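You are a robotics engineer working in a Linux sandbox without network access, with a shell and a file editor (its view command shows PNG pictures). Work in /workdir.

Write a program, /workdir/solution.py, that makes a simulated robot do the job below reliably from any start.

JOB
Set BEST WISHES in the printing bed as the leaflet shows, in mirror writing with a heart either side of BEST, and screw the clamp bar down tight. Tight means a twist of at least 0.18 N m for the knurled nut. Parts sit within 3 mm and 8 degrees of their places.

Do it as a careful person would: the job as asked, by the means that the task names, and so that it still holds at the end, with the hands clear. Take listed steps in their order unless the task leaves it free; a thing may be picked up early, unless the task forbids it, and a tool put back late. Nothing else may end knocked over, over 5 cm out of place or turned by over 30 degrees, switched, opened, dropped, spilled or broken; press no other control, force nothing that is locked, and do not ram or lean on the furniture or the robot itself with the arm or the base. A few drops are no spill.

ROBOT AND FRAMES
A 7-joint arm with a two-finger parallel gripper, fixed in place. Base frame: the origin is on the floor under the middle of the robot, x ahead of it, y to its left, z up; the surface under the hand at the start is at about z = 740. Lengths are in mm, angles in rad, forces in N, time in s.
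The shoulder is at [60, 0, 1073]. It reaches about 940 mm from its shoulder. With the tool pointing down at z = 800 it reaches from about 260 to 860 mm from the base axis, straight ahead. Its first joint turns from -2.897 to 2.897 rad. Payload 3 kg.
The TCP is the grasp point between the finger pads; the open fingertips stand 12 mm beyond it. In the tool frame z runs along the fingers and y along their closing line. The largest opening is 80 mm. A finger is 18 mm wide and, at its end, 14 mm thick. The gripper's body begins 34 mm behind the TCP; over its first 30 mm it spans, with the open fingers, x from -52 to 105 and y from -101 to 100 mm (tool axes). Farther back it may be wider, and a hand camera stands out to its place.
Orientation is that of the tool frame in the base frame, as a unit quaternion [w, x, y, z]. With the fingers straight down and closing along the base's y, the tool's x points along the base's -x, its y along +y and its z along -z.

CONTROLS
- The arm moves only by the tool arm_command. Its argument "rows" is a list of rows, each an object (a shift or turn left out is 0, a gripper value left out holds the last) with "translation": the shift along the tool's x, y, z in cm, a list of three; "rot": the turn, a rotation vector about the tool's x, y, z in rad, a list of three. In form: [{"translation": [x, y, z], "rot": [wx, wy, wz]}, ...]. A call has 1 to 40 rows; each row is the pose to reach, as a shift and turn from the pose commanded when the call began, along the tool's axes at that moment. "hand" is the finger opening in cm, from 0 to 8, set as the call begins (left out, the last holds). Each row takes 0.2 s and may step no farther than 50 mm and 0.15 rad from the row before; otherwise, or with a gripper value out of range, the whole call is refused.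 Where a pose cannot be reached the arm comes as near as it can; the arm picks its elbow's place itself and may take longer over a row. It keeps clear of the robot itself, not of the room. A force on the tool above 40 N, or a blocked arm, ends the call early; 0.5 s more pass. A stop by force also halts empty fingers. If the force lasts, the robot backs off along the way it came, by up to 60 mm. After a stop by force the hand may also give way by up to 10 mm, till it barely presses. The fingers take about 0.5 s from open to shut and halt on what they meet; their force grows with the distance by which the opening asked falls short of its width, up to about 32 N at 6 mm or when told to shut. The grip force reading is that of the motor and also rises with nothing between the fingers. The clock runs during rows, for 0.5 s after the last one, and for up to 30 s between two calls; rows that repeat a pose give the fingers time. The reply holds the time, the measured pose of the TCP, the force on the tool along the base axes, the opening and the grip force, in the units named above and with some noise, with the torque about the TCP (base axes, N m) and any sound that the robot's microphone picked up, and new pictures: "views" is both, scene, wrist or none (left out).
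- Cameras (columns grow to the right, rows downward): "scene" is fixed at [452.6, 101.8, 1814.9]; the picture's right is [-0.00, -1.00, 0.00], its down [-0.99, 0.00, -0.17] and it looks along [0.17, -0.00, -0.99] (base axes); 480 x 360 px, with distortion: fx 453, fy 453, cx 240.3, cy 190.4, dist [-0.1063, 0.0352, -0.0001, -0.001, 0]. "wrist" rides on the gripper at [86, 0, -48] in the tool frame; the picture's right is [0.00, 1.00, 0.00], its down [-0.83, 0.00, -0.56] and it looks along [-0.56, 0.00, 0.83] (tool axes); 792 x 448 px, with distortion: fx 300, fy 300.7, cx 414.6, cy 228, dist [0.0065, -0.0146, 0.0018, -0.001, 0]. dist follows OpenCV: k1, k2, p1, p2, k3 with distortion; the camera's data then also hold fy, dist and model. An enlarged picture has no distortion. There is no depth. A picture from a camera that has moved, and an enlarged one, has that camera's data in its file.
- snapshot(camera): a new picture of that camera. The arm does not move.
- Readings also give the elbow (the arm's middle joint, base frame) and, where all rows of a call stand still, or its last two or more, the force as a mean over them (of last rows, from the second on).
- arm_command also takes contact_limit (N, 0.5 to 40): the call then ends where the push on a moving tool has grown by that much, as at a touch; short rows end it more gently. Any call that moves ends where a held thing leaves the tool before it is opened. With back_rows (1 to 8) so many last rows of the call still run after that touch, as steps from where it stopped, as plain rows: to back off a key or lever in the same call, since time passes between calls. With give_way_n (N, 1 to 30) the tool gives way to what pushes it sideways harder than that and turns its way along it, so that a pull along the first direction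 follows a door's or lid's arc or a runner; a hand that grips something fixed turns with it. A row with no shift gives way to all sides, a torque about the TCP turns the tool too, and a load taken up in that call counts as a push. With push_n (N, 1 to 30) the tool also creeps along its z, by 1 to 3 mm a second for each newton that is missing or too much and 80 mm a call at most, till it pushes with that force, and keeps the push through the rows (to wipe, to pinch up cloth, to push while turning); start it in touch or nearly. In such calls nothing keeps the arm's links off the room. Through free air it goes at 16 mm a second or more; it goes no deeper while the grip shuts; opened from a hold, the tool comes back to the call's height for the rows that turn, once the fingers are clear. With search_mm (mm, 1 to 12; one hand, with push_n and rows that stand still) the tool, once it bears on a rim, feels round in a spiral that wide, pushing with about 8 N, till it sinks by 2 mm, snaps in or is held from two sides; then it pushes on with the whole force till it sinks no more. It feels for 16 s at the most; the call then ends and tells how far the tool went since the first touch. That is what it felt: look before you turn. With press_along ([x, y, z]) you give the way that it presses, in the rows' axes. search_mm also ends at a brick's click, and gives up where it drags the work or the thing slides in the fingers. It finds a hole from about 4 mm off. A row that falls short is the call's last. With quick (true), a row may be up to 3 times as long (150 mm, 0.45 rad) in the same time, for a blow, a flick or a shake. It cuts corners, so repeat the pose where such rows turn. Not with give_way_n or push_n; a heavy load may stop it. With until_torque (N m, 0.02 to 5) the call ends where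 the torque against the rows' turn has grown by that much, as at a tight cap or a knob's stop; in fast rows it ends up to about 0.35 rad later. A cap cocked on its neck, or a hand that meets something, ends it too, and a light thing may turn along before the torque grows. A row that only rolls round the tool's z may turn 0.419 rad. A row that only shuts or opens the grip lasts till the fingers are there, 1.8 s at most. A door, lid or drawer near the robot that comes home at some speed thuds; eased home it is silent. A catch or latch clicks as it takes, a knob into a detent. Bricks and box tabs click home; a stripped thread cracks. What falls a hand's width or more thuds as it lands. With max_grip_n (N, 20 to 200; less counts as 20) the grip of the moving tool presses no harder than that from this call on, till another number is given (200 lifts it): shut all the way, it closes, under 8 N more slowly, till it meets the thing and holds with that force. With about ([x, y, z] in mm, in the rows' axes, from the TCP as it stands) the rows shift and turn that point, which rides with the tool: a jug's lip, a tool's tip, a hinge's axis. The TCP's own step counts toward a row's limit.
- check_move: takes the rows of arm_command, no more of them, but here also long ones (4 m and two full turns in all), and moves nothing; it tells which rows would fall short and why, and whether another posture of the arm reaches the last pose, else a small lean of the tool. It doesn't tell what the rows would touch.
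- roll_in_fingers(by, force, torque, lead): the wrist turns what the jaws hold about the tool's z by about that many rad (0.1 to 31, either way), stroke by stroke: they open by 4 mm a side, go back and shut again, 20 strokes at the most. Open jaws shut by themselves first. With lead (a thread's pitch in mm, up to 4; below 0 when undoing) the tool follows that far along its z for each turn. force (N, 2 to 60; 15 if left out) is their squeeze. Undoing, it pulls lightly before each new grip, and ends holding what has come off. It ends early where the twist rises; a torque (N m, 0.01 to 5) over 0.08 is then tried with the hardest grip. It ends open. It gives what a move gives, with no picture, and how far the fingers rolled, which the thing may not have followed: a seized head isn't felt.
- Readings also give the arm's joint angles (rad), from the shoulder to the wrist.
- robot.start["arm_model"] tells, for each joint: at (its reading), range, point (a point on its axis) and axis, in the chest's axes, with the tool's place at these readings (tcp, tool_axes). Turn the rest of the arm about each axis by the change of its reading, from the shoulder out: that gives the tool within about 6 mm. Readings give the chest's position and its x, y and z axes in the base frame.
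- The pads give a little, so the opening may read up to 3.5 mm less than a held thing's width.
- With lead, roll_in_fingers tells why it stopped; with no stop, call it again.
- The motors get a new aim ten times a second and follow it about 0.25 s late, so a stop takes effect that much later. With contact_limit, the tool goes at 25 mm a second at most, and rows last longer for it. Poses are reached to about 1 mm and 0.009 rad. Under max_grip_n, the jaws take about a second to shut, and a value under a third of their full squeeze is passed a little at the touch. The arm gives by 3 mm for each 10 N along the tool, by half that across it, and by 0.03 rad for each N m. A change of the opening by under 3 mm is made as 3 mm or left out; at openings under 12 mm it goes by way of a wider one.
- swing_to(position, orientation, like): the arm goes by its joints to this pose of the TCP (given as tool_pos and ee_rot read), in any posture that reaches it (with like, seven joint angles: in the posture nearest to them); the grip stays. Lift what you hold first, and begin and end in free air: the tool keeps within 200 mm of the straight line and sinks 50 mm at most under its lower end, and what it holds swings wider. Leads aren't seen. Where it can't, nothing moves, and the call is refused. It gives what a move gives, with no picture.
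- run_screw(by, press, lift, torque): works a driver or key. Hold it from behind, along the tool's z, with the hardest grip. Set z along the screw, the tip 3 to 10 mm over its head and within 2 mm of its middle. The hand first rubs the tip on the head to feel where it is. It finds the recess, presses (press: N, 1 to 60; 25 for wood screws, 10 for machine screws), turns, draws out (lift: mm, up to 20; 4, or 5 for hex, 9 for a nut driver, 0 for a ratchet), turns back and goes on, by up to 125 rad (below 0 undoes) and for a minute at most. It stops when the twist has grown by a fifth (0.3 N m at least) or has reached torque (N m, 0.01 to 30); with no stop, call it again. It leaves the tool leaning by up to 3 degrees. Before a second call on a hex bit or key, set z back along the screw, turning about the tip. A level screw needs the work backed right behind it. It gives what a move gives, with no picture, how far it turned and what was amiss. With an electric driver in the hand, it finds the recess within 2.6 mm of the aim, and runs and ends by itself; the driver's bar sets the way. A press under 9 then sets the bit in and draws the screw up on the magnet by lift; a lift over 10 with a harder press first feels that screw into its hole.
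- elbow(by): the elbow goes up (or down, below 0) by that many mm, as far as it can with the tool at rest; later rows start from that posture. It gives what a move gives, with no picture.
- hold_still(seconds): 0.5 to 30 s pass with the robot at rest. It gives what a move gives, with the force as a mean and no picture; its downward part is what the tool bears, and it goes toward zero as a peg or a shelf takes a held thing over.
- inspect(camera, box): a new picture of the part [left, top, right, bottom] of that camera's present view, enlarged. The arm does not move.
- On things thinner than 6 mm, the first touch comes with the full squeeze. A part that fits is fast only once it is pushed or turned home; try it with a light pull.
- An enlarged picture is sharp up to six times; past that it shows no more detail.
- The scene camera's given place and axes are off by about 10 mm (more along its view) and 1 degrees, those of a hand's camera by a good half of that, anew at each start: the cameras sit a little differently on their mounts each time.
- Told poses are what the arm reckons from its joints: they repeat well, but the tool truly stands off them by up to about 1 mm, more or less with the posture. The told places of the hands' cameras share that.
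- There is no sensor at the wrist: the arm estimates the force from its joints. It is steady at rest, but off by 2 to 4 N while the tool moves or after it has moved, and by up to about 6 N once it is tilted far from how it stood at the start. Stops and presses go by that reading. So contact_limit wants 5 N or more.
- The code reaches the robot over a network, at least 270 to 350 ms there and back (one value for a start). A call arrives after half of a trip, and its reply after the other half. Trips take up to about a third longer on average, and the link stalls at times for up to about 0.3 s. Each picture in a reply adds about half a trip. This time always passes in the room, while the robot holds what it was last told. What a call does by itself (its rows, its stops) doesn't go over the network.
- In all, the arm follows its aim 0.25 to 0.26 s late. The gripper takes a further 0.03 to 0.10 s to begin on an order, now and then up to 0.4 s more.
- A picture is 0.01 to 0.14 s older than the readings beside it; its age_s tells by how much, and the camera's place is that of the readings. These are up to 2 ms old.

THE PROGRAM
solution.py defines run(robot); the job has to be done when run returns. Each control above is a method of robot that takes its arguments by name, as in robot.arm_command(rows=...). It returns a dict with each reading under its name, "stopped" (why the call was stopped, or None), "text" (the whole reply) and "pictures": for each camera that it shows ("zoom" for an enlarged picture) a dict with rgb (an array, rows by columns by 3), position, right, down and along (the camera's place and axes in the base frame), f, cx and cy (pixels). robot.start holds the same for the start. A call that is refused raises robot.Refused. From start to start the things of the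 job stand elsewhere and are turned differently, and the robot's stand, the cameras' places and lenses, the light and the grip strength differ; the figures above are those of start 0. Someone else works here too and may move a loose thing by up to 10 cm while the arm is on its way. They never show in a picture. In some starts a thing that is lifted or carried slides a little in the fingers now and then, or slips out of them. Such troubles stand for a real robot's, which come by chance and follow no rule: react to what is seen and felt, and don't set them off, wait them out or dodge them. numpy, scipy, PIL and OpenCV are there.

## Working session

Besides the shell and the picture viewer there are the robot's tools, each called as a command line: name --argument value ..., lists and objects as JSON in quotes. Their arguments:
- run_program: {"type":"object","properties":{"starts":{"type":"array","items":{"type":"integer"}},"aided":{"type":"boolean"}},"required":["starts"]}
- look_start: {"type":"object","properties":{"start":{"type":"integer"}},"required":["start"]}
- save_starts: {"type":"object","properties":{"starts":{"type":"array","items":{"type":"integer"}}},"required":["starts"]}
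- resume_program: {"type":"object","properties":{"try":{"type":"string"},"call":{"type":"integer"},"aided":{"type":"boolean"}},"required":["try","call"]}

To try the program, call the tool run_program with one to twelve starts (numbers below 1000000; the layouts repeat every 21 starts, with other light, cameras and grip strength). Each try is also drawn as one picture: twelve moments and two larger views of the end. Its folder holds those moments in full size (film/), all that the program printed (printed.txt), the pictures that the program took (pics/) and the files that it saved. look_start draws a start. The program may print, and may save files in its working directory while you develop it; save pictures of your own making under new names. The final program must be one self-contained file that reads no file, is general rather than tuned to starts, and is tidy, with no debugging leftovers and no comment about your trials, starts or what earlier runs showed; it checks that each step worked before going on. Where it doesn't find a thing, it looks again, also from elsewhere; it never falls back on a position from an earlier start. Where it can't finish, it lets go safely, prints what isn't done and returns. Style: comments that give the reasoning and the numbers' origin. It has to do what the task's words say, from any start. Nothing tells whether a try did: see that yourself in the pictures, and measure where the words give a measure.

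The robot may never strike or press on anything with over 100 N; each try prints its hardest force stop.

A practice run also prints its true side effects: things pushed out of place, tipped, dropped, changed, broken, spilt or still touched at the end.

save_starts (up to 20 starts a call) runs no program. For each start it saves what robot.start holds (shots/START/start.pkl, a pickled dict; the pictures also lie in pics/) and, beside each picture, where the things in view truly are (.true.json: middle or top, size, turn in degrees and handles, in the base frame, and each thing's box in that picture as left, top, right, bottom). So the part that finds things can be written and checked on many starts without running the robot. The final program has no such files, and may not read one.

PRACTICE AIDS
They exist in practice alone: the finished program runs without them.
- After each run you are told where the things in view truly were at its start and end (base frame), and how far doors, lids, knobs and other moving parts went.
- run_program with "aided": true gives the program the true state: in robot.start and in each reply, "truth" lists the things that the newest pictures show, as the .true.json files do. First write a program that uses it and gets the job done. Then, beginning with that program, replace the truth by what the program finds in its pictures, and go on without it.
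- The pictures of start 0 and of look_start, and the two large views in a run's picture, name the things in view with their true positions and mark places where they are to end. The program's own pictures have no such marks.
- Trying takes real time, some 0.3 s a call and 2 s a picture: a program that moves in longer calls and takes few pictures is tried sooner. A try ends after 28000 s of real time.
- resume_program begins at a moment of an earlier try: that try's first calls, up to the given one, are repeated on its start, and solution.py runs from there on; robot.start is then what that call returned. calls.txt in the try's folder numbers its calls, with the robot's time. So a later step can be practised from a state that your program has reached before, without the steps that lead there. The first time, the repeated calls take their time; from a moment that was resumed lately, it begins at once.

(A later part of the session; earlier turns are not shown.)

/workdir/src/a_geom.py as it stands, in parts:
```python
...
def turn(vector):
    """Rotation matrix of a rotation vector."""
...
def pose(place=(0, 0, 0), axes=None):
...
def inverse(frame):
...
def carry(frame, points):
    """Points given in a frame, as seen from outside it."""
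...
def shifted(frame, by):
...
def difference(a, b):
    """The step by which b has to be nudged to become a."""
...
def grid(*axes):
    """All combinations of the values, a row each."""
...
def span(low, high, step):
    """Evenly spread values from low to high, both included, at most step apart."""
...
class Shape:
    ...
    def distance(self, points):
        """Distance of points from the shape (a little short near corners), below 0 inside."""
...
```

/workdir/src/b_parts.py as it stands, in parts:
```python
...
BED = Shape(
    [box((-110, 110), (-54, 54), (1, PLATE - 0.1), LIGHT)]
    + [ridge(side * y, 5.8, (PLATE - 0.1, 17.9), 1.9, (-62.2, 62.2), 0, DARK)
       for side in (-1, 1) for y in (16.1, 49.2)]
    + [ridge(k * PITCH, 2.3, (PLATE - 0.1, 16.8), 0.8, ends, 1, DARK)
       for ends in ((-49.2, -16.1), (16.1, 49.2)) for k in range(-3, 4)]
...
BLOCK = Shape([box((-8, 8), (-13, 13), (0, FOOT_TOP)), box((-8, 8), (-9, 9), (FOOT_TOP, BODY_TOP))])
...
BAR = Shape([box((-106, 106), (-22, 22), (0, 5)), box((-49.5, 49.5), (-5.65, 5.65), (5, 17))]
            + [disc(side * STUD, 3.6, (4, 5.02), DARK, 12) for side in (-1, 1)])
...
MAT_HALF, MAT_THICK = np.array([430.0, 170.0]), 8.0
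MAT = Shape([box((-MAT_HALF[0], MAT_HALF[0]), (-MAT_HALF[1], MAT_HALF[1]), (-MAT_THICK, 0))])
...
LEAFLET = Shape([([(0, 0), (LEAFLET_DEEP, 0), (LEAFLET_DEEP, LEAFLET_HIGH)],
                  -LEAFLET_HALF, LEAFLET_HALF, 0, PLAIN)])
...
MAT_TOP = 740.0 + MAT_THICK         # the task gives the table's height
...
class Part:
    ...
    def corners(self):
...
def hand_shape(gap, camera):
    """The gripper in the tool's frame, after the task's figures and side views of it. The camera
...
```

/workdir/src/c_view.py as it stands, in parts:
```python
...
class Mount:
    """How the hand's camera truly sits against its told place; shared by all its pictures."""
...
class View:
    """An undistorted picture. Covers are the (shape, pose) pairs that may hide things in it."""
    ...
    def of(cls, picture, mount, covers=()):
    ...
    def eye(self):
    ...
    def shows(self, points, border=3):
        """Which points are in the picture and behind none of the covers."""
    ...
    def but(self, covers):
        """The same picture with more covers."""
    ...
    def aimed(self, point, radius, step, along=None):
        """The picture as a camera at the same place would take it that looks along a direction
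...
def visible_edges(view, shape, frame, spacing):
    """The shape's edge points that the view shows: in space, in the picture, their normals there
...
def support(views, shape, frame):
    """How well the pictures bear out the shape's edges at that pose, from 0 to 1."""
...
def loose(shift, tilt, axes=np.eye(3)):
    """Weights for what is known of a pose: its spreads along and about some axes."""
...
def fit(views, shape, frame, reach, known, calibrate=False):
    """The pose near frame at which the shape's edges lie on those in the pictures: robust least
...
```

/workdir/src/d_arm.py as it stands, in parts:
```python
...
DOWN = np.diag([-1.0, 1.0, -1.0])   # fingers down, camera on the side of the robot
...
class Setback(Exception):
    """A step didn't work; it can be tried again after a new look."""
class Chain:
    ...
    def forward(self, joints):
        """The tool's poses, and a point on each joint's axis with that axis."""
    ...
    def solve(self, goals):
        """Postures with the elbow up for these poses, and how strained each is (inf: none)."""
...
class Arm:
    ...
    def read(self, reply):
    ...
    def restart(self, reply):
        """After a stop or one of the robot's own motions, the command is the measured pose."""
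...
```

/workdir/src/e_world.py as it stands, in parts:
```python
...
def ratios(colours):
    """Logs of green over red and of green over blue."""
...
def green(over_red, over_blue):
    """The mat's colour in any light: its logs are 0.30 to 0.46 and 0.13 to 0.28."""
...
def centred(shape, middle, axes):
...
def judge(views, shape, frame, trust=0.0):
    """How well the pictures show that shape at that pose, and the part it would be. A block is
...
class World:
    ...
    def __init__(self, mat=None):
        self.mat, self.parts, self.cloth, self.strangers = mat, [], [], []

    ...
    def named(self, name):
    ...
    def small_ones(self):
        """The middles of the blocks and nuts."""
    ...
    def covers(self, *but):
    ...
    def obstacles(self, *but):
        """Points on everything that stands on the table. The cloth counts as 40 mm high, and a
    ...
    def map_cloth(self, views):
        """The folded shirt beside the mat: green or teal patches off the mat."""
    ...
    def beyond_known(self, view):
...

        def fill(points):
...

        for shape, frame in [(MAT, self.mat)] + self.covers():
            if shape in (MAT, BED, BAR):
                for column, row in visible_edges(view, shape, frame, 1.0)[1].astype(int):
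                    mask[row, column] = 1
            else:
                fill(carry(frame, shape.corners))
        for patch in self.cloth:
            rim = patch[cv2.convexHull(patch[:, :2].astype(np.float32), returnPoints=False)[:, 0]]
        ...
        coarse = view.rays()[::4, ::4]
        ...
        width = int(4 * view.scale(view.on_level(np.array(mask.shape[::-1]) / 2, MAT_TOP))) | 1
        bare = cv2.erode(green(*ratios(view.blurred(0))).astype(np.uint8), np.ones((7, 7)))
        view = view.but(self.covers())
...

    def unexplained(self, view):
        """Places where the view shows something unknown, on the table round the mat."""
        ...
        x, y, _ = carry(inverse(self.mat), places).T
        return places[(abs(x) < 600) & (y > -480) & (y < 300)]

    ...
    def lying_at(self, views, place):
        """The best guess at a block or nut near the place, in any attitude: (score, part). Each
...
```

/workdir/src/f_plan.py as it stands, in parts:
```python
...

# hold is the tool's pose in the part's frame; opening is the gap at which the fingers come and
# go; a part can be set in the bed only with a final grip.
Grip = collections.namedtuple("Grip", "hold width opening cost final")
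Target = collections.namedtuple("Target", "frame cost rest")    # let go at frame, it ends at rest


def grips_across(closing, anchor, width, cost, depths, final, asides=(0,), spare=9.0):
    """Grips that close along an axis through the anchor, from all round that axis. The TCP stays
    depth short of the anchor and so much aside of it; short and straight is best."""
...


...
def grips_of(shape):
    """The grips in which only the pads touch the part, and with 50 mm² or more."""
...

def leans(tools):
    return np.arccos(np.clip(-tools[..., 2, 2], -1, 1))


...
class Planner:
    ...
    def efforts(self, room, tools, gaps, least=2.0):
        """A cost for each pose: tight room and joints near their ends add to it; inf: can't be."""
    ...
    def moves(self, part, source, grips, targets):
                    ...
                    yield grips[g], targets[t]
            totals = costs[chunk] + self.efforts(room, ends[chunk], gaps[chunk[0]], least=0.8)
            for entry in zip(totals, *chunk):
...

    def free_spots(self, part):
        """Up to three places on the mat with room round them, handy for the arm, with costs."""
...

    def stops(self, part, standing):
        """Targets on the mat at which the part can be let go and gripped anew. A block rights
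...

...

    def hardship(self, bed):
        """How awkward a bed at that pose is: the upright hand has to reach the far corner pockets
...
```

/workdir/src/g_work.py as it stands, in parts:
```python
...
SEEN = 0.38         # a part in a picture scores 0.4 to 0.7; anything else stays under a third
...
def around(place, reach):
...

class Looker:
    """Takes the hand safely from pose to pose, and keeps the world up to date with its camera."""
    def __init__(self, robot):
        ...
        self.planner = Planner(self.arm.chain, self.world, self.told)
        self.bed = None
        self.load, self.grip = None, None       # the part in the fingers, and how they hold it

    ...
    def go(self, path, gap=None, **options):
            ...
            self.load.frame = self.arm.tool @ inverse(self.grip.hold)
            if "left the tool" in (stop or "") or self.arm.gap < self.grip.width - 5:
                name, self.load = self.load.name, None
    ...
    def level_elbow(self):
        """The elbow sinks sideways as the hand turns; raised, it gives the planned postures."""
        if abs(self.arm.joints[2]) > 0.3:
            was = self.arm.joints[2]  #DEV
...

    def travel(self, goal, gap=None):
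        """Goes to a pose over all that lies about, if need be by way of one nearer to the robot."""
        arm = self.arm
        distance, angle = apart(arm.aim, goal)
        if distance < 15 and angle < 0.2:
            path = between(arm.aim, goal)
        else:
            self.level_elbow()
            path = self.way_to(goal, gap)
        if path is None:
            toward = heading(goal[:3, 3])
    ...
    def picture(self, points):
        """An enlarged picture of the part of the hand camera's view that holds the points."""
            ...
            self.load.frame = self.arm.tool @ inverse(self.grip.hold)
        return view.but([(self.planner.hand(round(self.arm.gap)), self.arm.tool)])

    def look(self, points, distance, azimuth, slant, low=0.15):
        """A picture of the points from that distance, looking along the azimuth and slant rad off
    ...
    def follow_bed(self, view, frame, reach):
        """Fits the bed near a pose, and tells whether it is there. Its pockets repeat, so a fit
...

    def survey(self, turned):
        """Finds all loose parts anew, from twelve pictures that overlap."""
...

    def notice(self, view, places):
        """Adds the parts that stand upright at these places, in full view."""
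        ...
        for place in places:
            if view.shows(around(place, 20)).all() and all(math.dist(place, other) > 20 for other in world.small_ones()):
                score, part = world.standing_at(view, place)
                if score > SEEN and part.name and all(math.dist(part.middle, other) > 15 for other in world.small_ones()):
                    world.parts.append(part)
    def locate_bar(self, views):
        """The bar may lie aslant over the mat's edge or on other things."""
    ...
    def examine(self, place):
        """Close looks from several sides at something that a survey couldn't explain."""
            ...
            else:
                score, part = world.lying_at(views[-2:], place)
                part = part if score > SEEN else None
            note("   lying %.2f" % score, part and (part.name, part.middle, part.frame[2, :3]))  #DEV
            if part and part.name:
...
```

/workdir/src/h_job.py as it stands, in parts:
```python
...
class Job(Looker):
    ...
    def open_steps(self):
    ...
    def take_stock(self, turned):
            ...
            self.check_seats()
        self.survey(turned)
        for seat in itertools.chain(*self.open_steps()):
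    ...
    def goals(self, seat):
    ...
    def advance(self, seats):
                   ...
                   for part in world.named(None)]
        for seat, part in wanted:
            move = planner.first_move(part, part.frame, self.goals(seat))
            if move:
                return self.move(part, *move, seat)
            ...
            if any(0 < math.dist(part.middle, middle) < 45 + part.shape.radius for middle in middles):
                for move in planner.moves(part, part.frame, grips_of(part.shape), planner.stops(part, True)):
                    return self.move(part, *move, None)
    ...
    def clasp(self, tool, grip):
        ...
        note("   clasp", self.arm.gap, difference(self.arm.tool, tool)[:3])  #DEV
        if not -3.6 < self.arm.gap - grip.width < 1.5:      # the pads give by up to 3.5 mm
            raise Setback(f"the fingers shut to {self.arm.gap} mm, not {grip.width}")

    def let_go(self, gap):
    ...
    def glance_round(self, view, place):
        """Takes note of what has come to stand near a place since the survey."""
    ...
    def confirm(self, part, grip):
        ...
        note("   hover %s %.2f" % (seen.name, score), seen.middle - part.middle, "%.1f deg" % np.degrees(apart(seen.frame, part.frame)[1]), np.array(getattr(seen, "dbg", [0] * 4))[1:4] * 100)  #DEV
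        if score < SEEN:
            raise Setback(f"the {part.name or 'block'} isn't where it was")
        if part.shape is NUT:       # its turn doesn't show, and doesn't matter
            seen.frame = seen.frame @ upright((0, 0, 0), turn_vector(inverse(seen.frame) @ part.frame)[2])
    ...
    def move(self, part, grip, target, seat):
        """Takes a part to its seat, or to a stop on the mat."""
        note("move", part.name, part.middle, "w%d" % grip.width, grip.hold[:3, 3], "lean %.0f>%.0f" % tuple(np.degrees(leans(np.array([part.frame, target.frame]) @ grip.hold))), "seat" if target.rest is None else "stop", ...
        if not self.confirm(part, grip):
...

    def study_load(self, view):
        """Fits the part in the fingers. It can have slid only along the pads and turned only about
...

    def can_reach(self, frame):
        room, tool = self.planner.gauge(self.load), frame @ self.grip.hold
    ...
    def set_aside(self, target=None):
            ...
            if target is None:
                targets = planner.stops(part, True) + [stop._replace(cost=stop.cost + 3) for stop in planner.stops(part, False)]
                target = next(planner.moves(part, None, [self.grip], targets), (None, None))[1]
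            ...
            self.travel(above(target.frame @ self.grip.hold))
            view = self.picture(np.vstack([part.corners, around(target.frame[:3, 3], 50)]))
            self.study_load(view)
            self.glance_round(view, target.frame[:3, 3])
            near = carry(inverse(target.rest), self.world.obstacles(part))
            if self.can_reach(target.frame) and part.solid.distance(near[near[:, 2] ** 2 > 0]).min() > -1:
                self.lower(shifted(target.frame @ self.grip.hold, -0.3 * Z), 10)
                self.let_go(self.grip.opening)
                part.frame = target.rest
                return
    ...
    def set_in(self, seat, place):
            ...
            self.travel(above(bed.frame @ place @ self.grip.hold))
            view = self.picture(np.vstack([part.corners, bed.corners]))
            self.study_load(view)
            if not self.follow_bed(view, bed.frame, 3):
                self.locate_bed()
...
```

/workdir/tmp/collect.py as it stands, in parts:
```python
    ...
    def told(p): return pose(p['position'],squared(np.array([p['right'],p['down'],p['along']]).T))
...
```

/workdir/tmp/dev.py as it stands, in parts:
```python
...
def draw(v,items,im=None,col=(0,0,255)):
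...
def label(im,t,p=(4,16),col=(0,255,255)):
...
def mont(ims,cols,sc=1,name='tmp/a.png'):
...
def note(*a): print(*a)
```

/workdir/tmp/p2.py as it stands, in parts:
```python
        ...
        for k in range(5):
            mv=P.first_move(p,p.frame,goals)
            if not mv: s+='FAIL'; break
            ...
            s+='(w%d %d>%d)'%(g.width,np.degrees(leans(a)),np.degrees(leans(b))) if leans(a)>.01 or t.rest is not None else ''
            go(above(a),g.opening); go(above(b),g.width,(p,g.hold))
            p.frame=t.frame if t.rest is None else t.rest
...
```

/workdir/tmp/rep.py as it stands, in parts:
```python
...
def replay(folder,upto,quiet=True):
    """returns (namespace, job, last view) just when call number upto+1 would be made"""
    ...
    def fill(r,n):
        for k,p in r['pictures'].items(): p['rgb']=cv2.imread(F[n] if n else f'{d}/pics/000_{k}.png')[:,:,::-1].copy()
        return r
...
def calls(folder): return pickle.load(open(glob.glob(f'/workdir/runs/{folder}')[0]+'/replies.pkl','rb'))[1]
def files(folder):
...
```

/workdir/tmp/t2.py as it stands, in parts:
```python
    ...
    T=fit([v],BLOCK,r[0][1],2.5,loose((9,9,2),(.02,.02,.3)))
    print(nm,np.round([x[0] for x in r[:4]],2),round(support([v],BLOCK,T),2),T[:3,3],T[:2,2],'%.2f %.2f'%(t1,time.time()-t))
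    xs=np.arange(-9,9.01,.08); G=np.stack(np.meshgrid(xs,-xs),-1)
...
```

View /workdir/tmp/a.png

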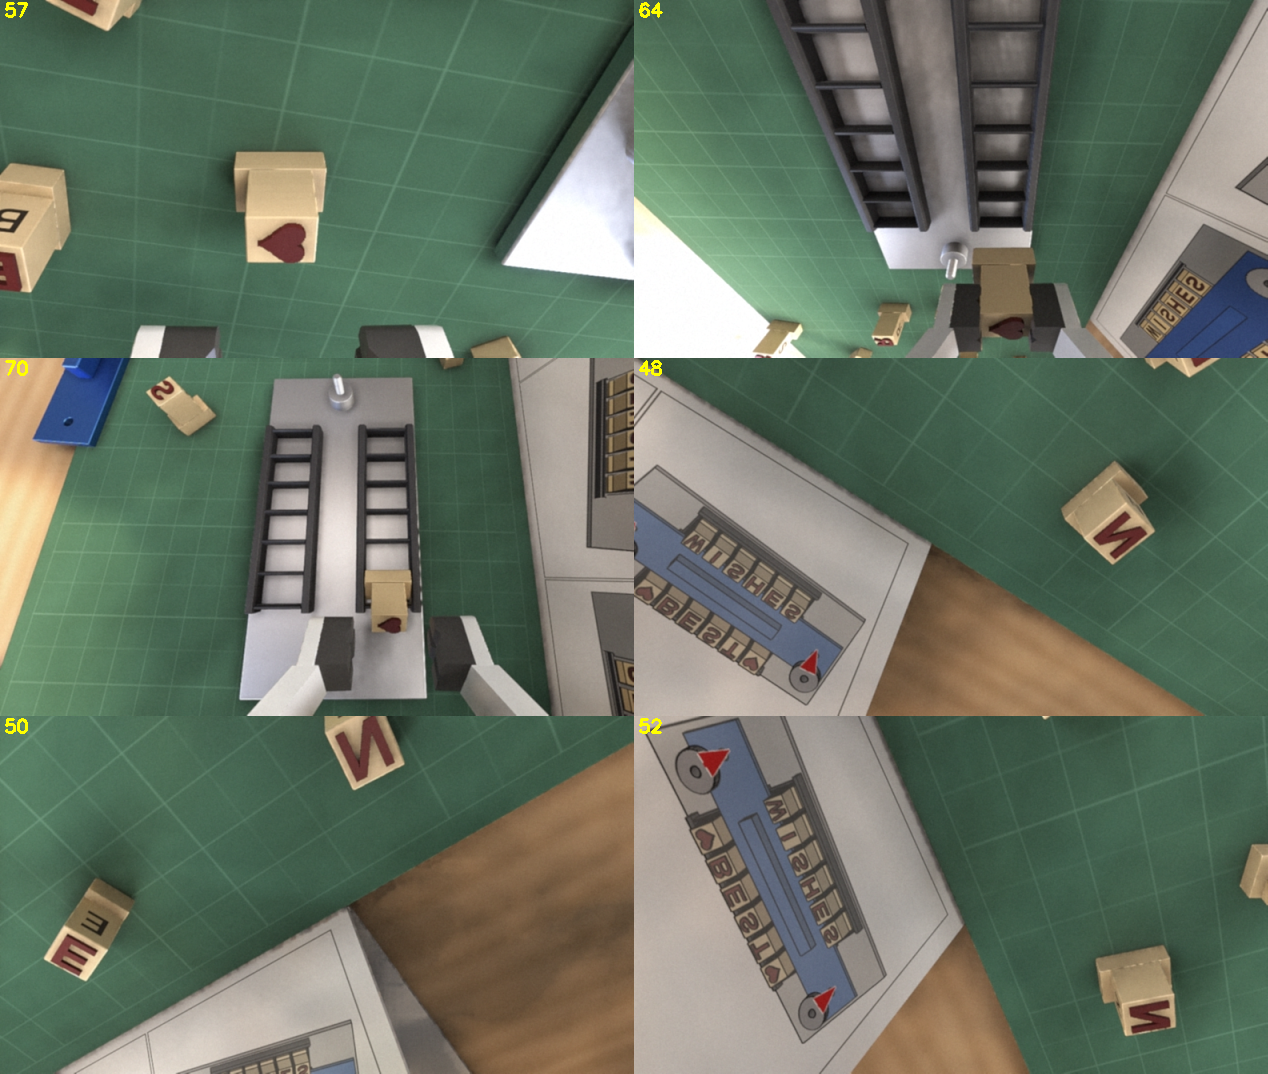

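```bash
cd /workdir/tmp && cat > r1.py <<'EOF'
from rep import *
import dev
from dev import *
ns,job=replay('013_start1',63)
import rep
F=files('013_start1'); C=calls('013_start1'); p=C[63][2]['pictures']['zoom']; p['rgb']=cv2.imread(F[64])[:,:,::-1].copy()
m=Mount(); m.shift=job.mount.shift
v=View.of(p,m); tool=v.told@inverse(job.told); cam=job.told@m.shift
v=v.but([(hand_shape(17,cam),tool)]); f=tool@inverse(job.grip.hold)
ims=[]
def sh(fr,t):
    s=v.aimed(carry(f,(0,0,18)),32,.16); s.covers=v.covers
    ims.append(label(draw(s,[(BLOCK,fr)]),t+' %.2f %.2f'%(support([v],BLOCK,fr),judge([v],BLOCK,fr)[0])))
sh(f,'exp')
g=fit([v],BLOCK,f,1.5,loose((.5,.3,.5),(.005,.02,.005),tool[:3,:3])); sh(g,'tight'); print(difference(g,f)[:3]@tool[:3,:3])
res=[]
for x,z,sw in grid((-4,0,4),(0,4,8),(-5,0,5)):
    s=tool@pose((x,0,z),turn(Y*sw/BLOCK.radius))@inverse(job.grip.hold)
    s=fit([v],BLOCK,s,3,loose((4,.3,4),(.005,.2,.005),tool[:3,:3])); d=difference(s,f); res.append((support([v],BLOCK,s),judge([v],BLOCK,s)[0],d[:3]@tool[:3,:3],np.degrees(d[3:]@tool[:3,1]),s))
res.sort(key=lambda r:-r[0])
for r in res[:12]: print('%.2f %.2f'%r[:2],r[2],'%.1f'%r[3])
sh(res[0][4],'best')
mont(ims,3)
EOF
python r1.py
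```

```text
[-0.1  0.1 -0.1]
0.67 0.25 [-9.2 -0.   5. ] -46.6
0.65 0.60 [ 0.2  0.1 -0.5] -1.9
0.64 0.60 [ 0.1  0.1 -0.4] -2.3
0.64 0.60 [-0.   0.1 -0.3] -1.8
0.63 0.59 [-0.1  0.1 -0.2] -1.7
0.63 0.59 [-0.1  0.1 -0.2] -1.7
0.62 0.58 [-0.2  0.1 -0.2] -1.8
0.62 0.57 [-0.5  0.1 -0.2] -4.1
0.61 0.57 [-0.1  0.1 -0.2] -1.2
0.59 0.54 [ 0.6  0.1 -0.4] 2.0
0.59 0.54 [ 0.4  0.1 -0.1] 2.3
0.59 0.54 [ 0.5  0.1 -0.3] 2.1
```

View /workdir/tmp/a.png

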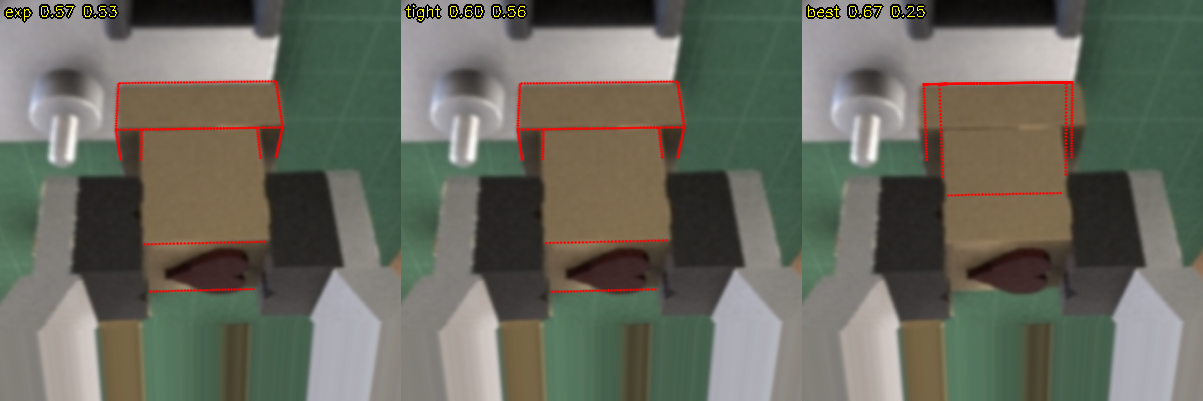

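```bash
cd /workdir && python - <<'EOF'
def sub(p,*pairs):
    s=open(p).read()
    for a,b in pairs:
        assert s.count(a)==1,(p,a,s.count(a))
        s=s.replace(a,b)
    open(p,'w').write(s)
open('tmp/sub.py','w').write('''def sub(p,*pairs):
    p='/workdir/src/'+p; s=open(p).read()
    for a,b in pairs:
        if isinstance(a,tuple):
            i=s.index(a[0]); j=s.index(a[1],i) if a[1] else len(s); s=s[:i]+b+s[j:]; continue
        assert s.count(a)==1,(p,a,s.count(a))
        s=s.replace(a,b)
    open(p,'w').write(s)
''')
EOF
cd tmp && python - <<'EOF'
from sub import sub
sub('f_plan.py',
(("# hold is the tool's pose","def grips_across"),'''# hold is the tool's pose in the part's frame; opening is the gap at which the fingers come and
# go; a part can be set in the bed only with a final grip. A pinch has no width of its own.
Grip = collections.namedtuple("Grip", "hold width opening cost final")
Target = collections.namedtuple("Target", "frame cost rest")    # let go at frame, it ends at rest
WIDER = 10.0        # on the mat the fingers open this much more, so that a part can settle


'''),
("def leans(tools):",'''def pinches(part):
    """Grips about level across a part as it lies, whichever way it is turned. They hold it in no
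    known pose, but well enough to fetch it out of a corner."""
    grips = []
    for yaw, lean, skew in grid(np.arange(24) * math.pi / 12, span(-0.75, 0.75, 0.125), (0, -0.2, 0.2)):
        axes = turn(Z * yaw) @ turn(X * skew) @ turn(Y * lean) @ DOWN
        across = (carry(part.frame, part.shape.corners) - part.middle) @ axes[:, 1]
        middle = part.middle + axes[:, 1] * (across.min() + across.max()) / 2
        askew = math.acos(min(abs(axes[:, 1] @ part.frame[:3, :3]).max(), 1))
        for depth, aside in grid((7, 10.5, 14), (-4, 0, 4)) if np.ptp(across) < 60 else ():
            hold = inverse(part.frame) @ pose(middle + axes @ (aside, 0, -depth), axes)
            grips.append(Grip(hold, None, np.ptp(across) + 7, 0.08 * (depth + abs(aside)) + 3 * askew, False))
    return grips


def leans(tools):'''),
('''            totals = costs[chunk] + self.efforts(room, ends[chunk], gaps[chunk[0]], least=0.8)''',
'''            wider = 0 if targets[0].rest is None else WIDER
            totals = costs[chunk] + self.efforts(room, ends[chunk], gaps[chunk[0]] + wider, least=0.8)'''),
(("    def stops(self","    def hardship("),'''    def stops(self, part, rests):
        """Targets on the mat at which the part can be let go in one of these attitudes and gripped
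        anew. A block rights itself from 0.76 rad about its x and 0.53 about its y (its foot's half
        width over the height of its centre of mass), so it may be let go at half of that."""
        points, targets = self.world.obstacles(part), []
        tilts = [0 * X]
        if part.shape is BLOCK and rests is STANDING:
            tilts += [side * tilt for side in (-1, 1) for tilt in (0.2 * X, 0.4 * X, 0.14 * Y, 0.28 * Y)]

        def set_down(spot, axes):
            frame = centred(part.shape, spot, axes)
            return shifted(frame, Z * (MAT_TOP - carry(frame, part.shape.corners)[:, 2].min()))

        for spot, cost in self.free_spots(part):
            near = points[(points[:, 2] > MAT_TOP + 1) & (np.linalg.norm(points - spot, axis=1) < 140)]
            for axes, k in itertools.product(rests, range(12)):
                axes = turn(Z * k * math.pi / 6) @ axes
                rest = set_down(spot, axes)
                if part.solid.distance(carry(inverse(rest), near)).min(initial=99) > 12:
                    targets += [Target(set_down(spot, axes @ turn(tilt)), cost + 2 * np.linalg.norm(tilt), rest)
                                for tilt in tilts]
        return targets

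    def first_move(self, part, source, goals, grips, stops=(STANDING, LYING)):
        """The first (grip, target) toward the goals, or None: straight there, or else by a stop
        on the mat in the first of these attitudes, or by a stop in the next one before that."""
        for move in self.moves(part, source, [grip for grip in grips if grip.final], goals):
            return move
        for count, rests in enumerate(stops):
            for grip, target in itertools.islice(self.moves(part, source, grips, self.stops(part, rests)), 8):
                if self.first_move(part, target.rest, goals, grips_of(part.shape), stops[:count]):
                    return grip, target
        return None

    def plan(self, part, goals, boldness):
        """The first move of a part toward the goals: with the usual grips (boldness 0), with the
        fingers only 2.5 mm off it (1), or with a pinch that takes it to a free place as it lies (2)."""
        grips = grips_of(part.shape)
        if boldness < 2:
            narrow = [grip._replace(opening=min(grip.opening, grip.width + 5)) for grip in grips]
            return self.first_move(part, part.frame, goals, narrow if boldness else grips)
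        moves = self.moves(part, part.frame, pinches(part), self.stops(part, [part.frame[:3, :3]]))
        return next((move for move in itertools.islice(moves, 12)
                     if self.first_move(part, move[1].rest, goals, grips)), None)

'''),
("# hold is the tool's pose",'''STANDING, LYING = [np.eye(3)], [turn(Y * side * math.pi / 2) for side in (1, -1)]

# hold is the tool's pose'''),
)
sub('e_world.py',
('''        for shape, frame in [(MAT, self.mat)] + self.covers():
            if shape in (MAT, BED, BAR):
                for column, row in visible_edges(view, shape, frame, 1.0)[1].astype(int):
                    mask[row, column] = 1
            else:
                fill(carry(frame, shape.corners))
''','''        over_red, over_blue = ratios(view.blurred(0))
        wood = cv2.dilate(np.uint8(over_blue - over_red > 0.3), np.ones((13, 13)))
        for shape, frame in [(MAT, self.mat)] + self.covers():
            if shape in (MAT, BED, BAR):    # the bed is grey: where wood shows, a block hides it
                for column, row in visible_edges(view, shape, frame, 1.0)[1].astype(int):
                    mask[row, column] |= shape is not BED or not wood[row, column]
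            elif shape is LEAFLET:
                fill(carry(frame, (shape.corners[:, None] + grid((-4, 4), (-4, 4), [0])).reshape(-1, 3)))
            else:
                fill(carry(frame, shape.corners))
'''),
("green(*ratios(view.blurred(0))).astype(np.uint8)","green(over_red, over_blue).astype(np.uint8)"),
("(y > -480) & (y < 300)]","(y > -380) & (y < 300)]"),
("self.mat, self.parts, self.cloth, self.strangers = mat, [], [], []","self.mat, self.parts, self.cloth, self.strangers = mat, [], [], []"),
)
sub('g_work.py',
("        self.bed = None\n","        self.bed, self.mistakes = None, []     # places where a part was taken to be, and wasn't\n"),
('self.arm.gap < self.grip.width - 5:','self.arm.gap < (self.grip.width or 12) - 5:'),
(("        if abs(self.arm.joints[2]) > 0.3:","    def travel("),'''        arm = self.arm
        if abs(arm.joints[2]) > 0.4:
            was = arm.joints[2]  #DEV
            now, best = arm.chain.forward([arm.joints, arm.chain.solve([arm.aim])[0][0]])[1][:, 3, 2]
            arm.restart(self.robot.elbow(by=max(0.9 * (best - now), 2)))
            note("   elbow %.2f -> %.2f" % (was, arm.joints[2]), round(best - now), arm.reply["stopped"])  #DEV

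'''),
("return view.but([(self.planner.hand(round(self.arm.gap)), self.arm.tool)])","return view.but([(self.planner.hand(round(self.arm.gap) + 2), self.arm.tool)])   # the pads give"),
(("    def survey(self","    def notice("),'''    def survey(self, turned, needed):
        """Finds the loose parts anew, from twelve pictures that overlap. While one of the needed
        names is missing, what these leave unexplained gets a close look, from the mat outward."""
        world, views = self.world, []
        for row, y in enumerate((-270, -65, 140)):
            for x in (-390, -130, 130, 390)[::(-1) ** row]:
                points = carry(world.mat, grid((x - 195, x + 195), (y - 125, y + 125), [10]))
                try:
                    views.append(self.look(points, 380, self.ahead + turned, 0.15, 0.22))
                except Setback as setback:
                    print(setback)
        world.parts, world.strangers = [self.bed] + world.seated, []
        world.map_cloth(views)
        if "bar" in needed:
            self.locate_bar(views)
        for view in views:
            self.notice(view, [place for place in world.unexplained(view) if aloof(place, self.mistakes, 20)])
        places, examined = [place for view in views for place in world.unexplained(view)], []
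        for place in sorted(places, key=lambda place: max(0, *(abs(carry(inverse(world.mat), place))[:2] - MAT_HALF))):
            missing = any(len(world.named(name)) < needed.count(name) for name in needed)
            if missing and aloof(place, examined, 25) and aloof(place, world.small_ones(), 15):
                examined.append(place)
                self.examine(place)
        note("found", " ".join("%s(%.0f,%.0f)" % (part.name, *part.middle[:2]) for part in world.parts if not part.seat), "strangers", np.array(world.strangers))  #DEV

'''),
("all(math.dist(place, other) > 20 for other in world.small_ones())","aloof(place, world.small_ones(), 20)"),
("all(math.dist(part.middle, other) > 15 for other in world.small_ones())","aloof(part.middle, world.small_ones(), 15)"),
("class Looker:",'''def aloof(place, others, distance):
    return all(math.dist(place[:2], other[:2]) > distance for other in others)


class Looker:'''),
('''                score, part = world.lying_at(views[-2:], place)
                part = part if score > SEEN else None
''','''                score, part = world.lying_at(views[-2:], place)
            part = part if score > 0.44 else None      # the best of thousands of poses has to do better
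'''),
)
sub('h_job.py',
("self.survey(turned)","self.survey(turned, [seat.name for seat in itertools.chain(*self.open_steps())])"),
('''        for seat, part in wanted:
            move = planner.first_move(part, part.frame, self.goals(seat))
''','''        for boldness, (seat, part) in itertools.product(range(3), wanted):
            move = planner.plan(part, self.goals(seat), boldness)
'''),
("planner.stops(part, True)):","planner.stops(part, STANDING)):"),
('''        if not -3.6 < self.arm.gap - grip.width < 1.5:      # the pads give by up to 3.5 mm
            raise Setback(f"the fingers shut to {self.arm.gap} mm, not {grip.width}")''',
'''        least, most = (grip.width - 3.6, grip.width + 1.5) if grip.width else (8, grip.opening - 4)
        if not least < self.arm.gap < most:     # the pads give by up to 3.5 mm
            raise Setback(f"the fingers shut to a gap of {self.arm.gap} mm")'''),
('''        if score < SEEN:
            raise''','''        if score < SEEN:
            self.mistakes.append(part.middle)
            raise'''),
('"w%d" % grip.width','"w%s/%.0f" % (grip.width, grip.opening)'),
(("    def study_load(","    def can_reach("),'''    def study_load(self):
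        """Fits the part in the fingers, and tells whether it shows. It can have slid only along the
        pads and turned only about their closing line; such a pose has to show clearly better than
        the one that it was taken in."""
        part = self.load
        view, tool = self.picture(np.vstack([part.corners, around(part.middle, 22)])), self.arm.tool

        def rated(frame, reach, shift, swing):
            known = loose((shift, 0.3, shift), (0.005, swing, 0.005), tool[:3, :3])
            frame = fit([view], part.shape, frame, reach, known)
            return judge([view], part.shape, frame)[0], frame

        kept = rated(part.frame, 1.5, 0.5, 0.02)
        slid = max((rated(tool @ pose((x, 0, z), turn(Y * swing / part.shape.radius)) @ inverse(self.grip.hold), 3, 4, 0.15)
                    for x, z, swing in grid((-4, 0, 4), (0, 4, 8), (-10, -5, 0, 5, 10))), key=lambda entry: entry[0])
        score, frame = slid if slid[0] > kept[0] + 0.06 else kept
        note("   load", *[x for s, f in (kept, slid) for d in [difference(f, part.frame)] for x in ("%.2f" % s, d[:3] @ tool[:3, :3], "%.1f |" % np.degrees(d[3:] @ tool[:3, 1]))], self.arm.gap, "SLID" if frame is slid[1] else "")  #DEV
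        if score > SEEN:
            part.frame, self.grip = frame, self.grip._replace(hold=inverse(frame) @ tool)
        return score > SEEN

'''),
("planner.stops(part, True) + [stop._replace(cost=stop.cost + 3) for stop in planner.stops(part, False)]",
 "planner.stops(part, STANDING) + [stop._replace(cost=stop.cost + 3) for stop in planner.stops(part, LYING + [part.frame[:3, :3]])]"),
('''            view = self.picture(np.vstack([part.corners, around(target.frame[:3, 3], 50)]))
            self.study_load(view)
            self.glance_round(view, target.frame[:3, 3])
''','''            if self.grip.width:
                self.study_load()
            self.glance_round(self.picture(around(target.frame[:3, 3], 60)), target.frame[:3, 3])
'''),
("part.solid.distance(near[near[:, 2] ** 2 > 0]).min() > -1:","part.solid.distance(near).min() > -1:"),
('''                self.let_go(self.grip.opening)
                part.frame = target.rest''','''                self.let_go(self.grip.opening + WIDER)
                part.frame = target.rest'''),
('''            view = self.picture(np.vstack([part.corners, bed.corners]))
            self.study_load(view)
            if not self.follow_bed(view, bed.frame, 3):''','''            if not self.study_load():
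                break
            if not self.follow_bed(self.picture(bed.corners), bed.frame, 3):'''),
)
EOF
sed -i 's/mv=P.first_move(p,p.frame,goals)/mv=next((m for b in range(3) for m in [P.plan(p,goals,b)] if m),None)/; s/(w%d %d>%d).%(g.width,/(w%s\/%d %d>%d)'"'"'%(g.width,g.opening,/; s/go(above(b),g.width,/go(above(b),g.width or 20,/' p2.py
cat >> p2.py <<'EOF'
EOF
timeout 550 python p2.py 4 5 12 20 8 17 | sed 's/ e / /g; s/ e / /g; s/ e / /g'
```

```text
hard 0.9051693 [[ 1.   -0.   -0.   -1.96]
 [-0.    1.    0.   -9.81]]
== 4 walls 12 strain [0. 0. 0. 0. 0. 0.]
   B:(w18/27 37>37) heart:(w18/27 7>7) W:(w18/27 14>58) I:(w18/27 30>29) bar:(w11.3/16 1>0) 7s
hard inf [[  1.     0.     0.    -0.26]
 [  0.     1.     0.   -30.  ]]
== 5 walls 43 strain [0.09 0.09 0.13 0.13 0.   0.  ]
   T:(w16/25 15>14) heart:(w16/25 22>22) I:(w16/21 37>37) H:(w18/27 15>15) E:(w18/27 7>7) nut:(w26.2/35 7>7) 8s
hard inf [[  1.    -0.    -0.   -29.42]
 [ -0.     1.     0.   -30.57]]
== 12 walls 13 strain [0.53 0.11 0.11 0.   0.55 0.  ]
   heart:(w18/27 7>7) W:(w18/27 15>58) I:(w18/27 30>29) H:(w16/25 15>15) E:(w18/27 7>7) 6s
hard 0.3389991 None
== 20 walls 9 strain [0.77 0.   0.49 0.   0.91 0.4 ]
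   H:FAIL E:(w18/27 7>7) S:(w16/25 0>0) bar:(w11.3/16 0>0) nut:(w26.2/35 15>15) 7s
hard 3.168643286315408e-05 None
== 8 walls 20 strain [0.34 0.   0.03 0.   0.47 0.  ]
   T:(w18/27 7>7) I:(w18/27 22>22) E:(w18/27 7>7) S:(w18/27 15>58) bar:(w11.3/16 4>0) 5s
hard 3.1035610593601366e-05 None
== 17 walls 21 strain [0.33 0.   0.02 0.   0.46 0.  ]
   B:(w16/25 30>30)(w18/27 7>7) S:(w18/27 7>7) heart:(w18/27 7>7) I:(w18/27 15>15) S:(w18/27 52>37) nut:(w26.2/35 30>30) 6s
```

```bash
cd /workdir && wc -l src/*.py && cat build.sh
```

```text
   201 src/a_geom.py
   102 src/b_parts.py
   344 src/c_view.py
   155 src/d_arm.py
   245 src/e_world.py
   266 src/f_plan.py
   281 src/g_work.py
   348 src/h_job.py
  1942 total
#!/bin/bash
# ./build.sh      -> final solution.py (no #DEV lines);  ./build.sh dev -> with notes + recorder
cd /workdir
python - "$1" <<'PY'
import glob,sys
parts=[open(f).read().strip('\n') for f in sorted(glob.glob('src/*.py'))]
s='\n\n\n'.join(parts)+'\n'
if sys.argv[1]=='dev': s+=open('tmp/rec.py').read()
else: s=''.join(l for l in s.splitlines(True) if '#DEV' not in l)
open('solution.py','w').write(s); compile(s,'solution.py','exec')
PY
```

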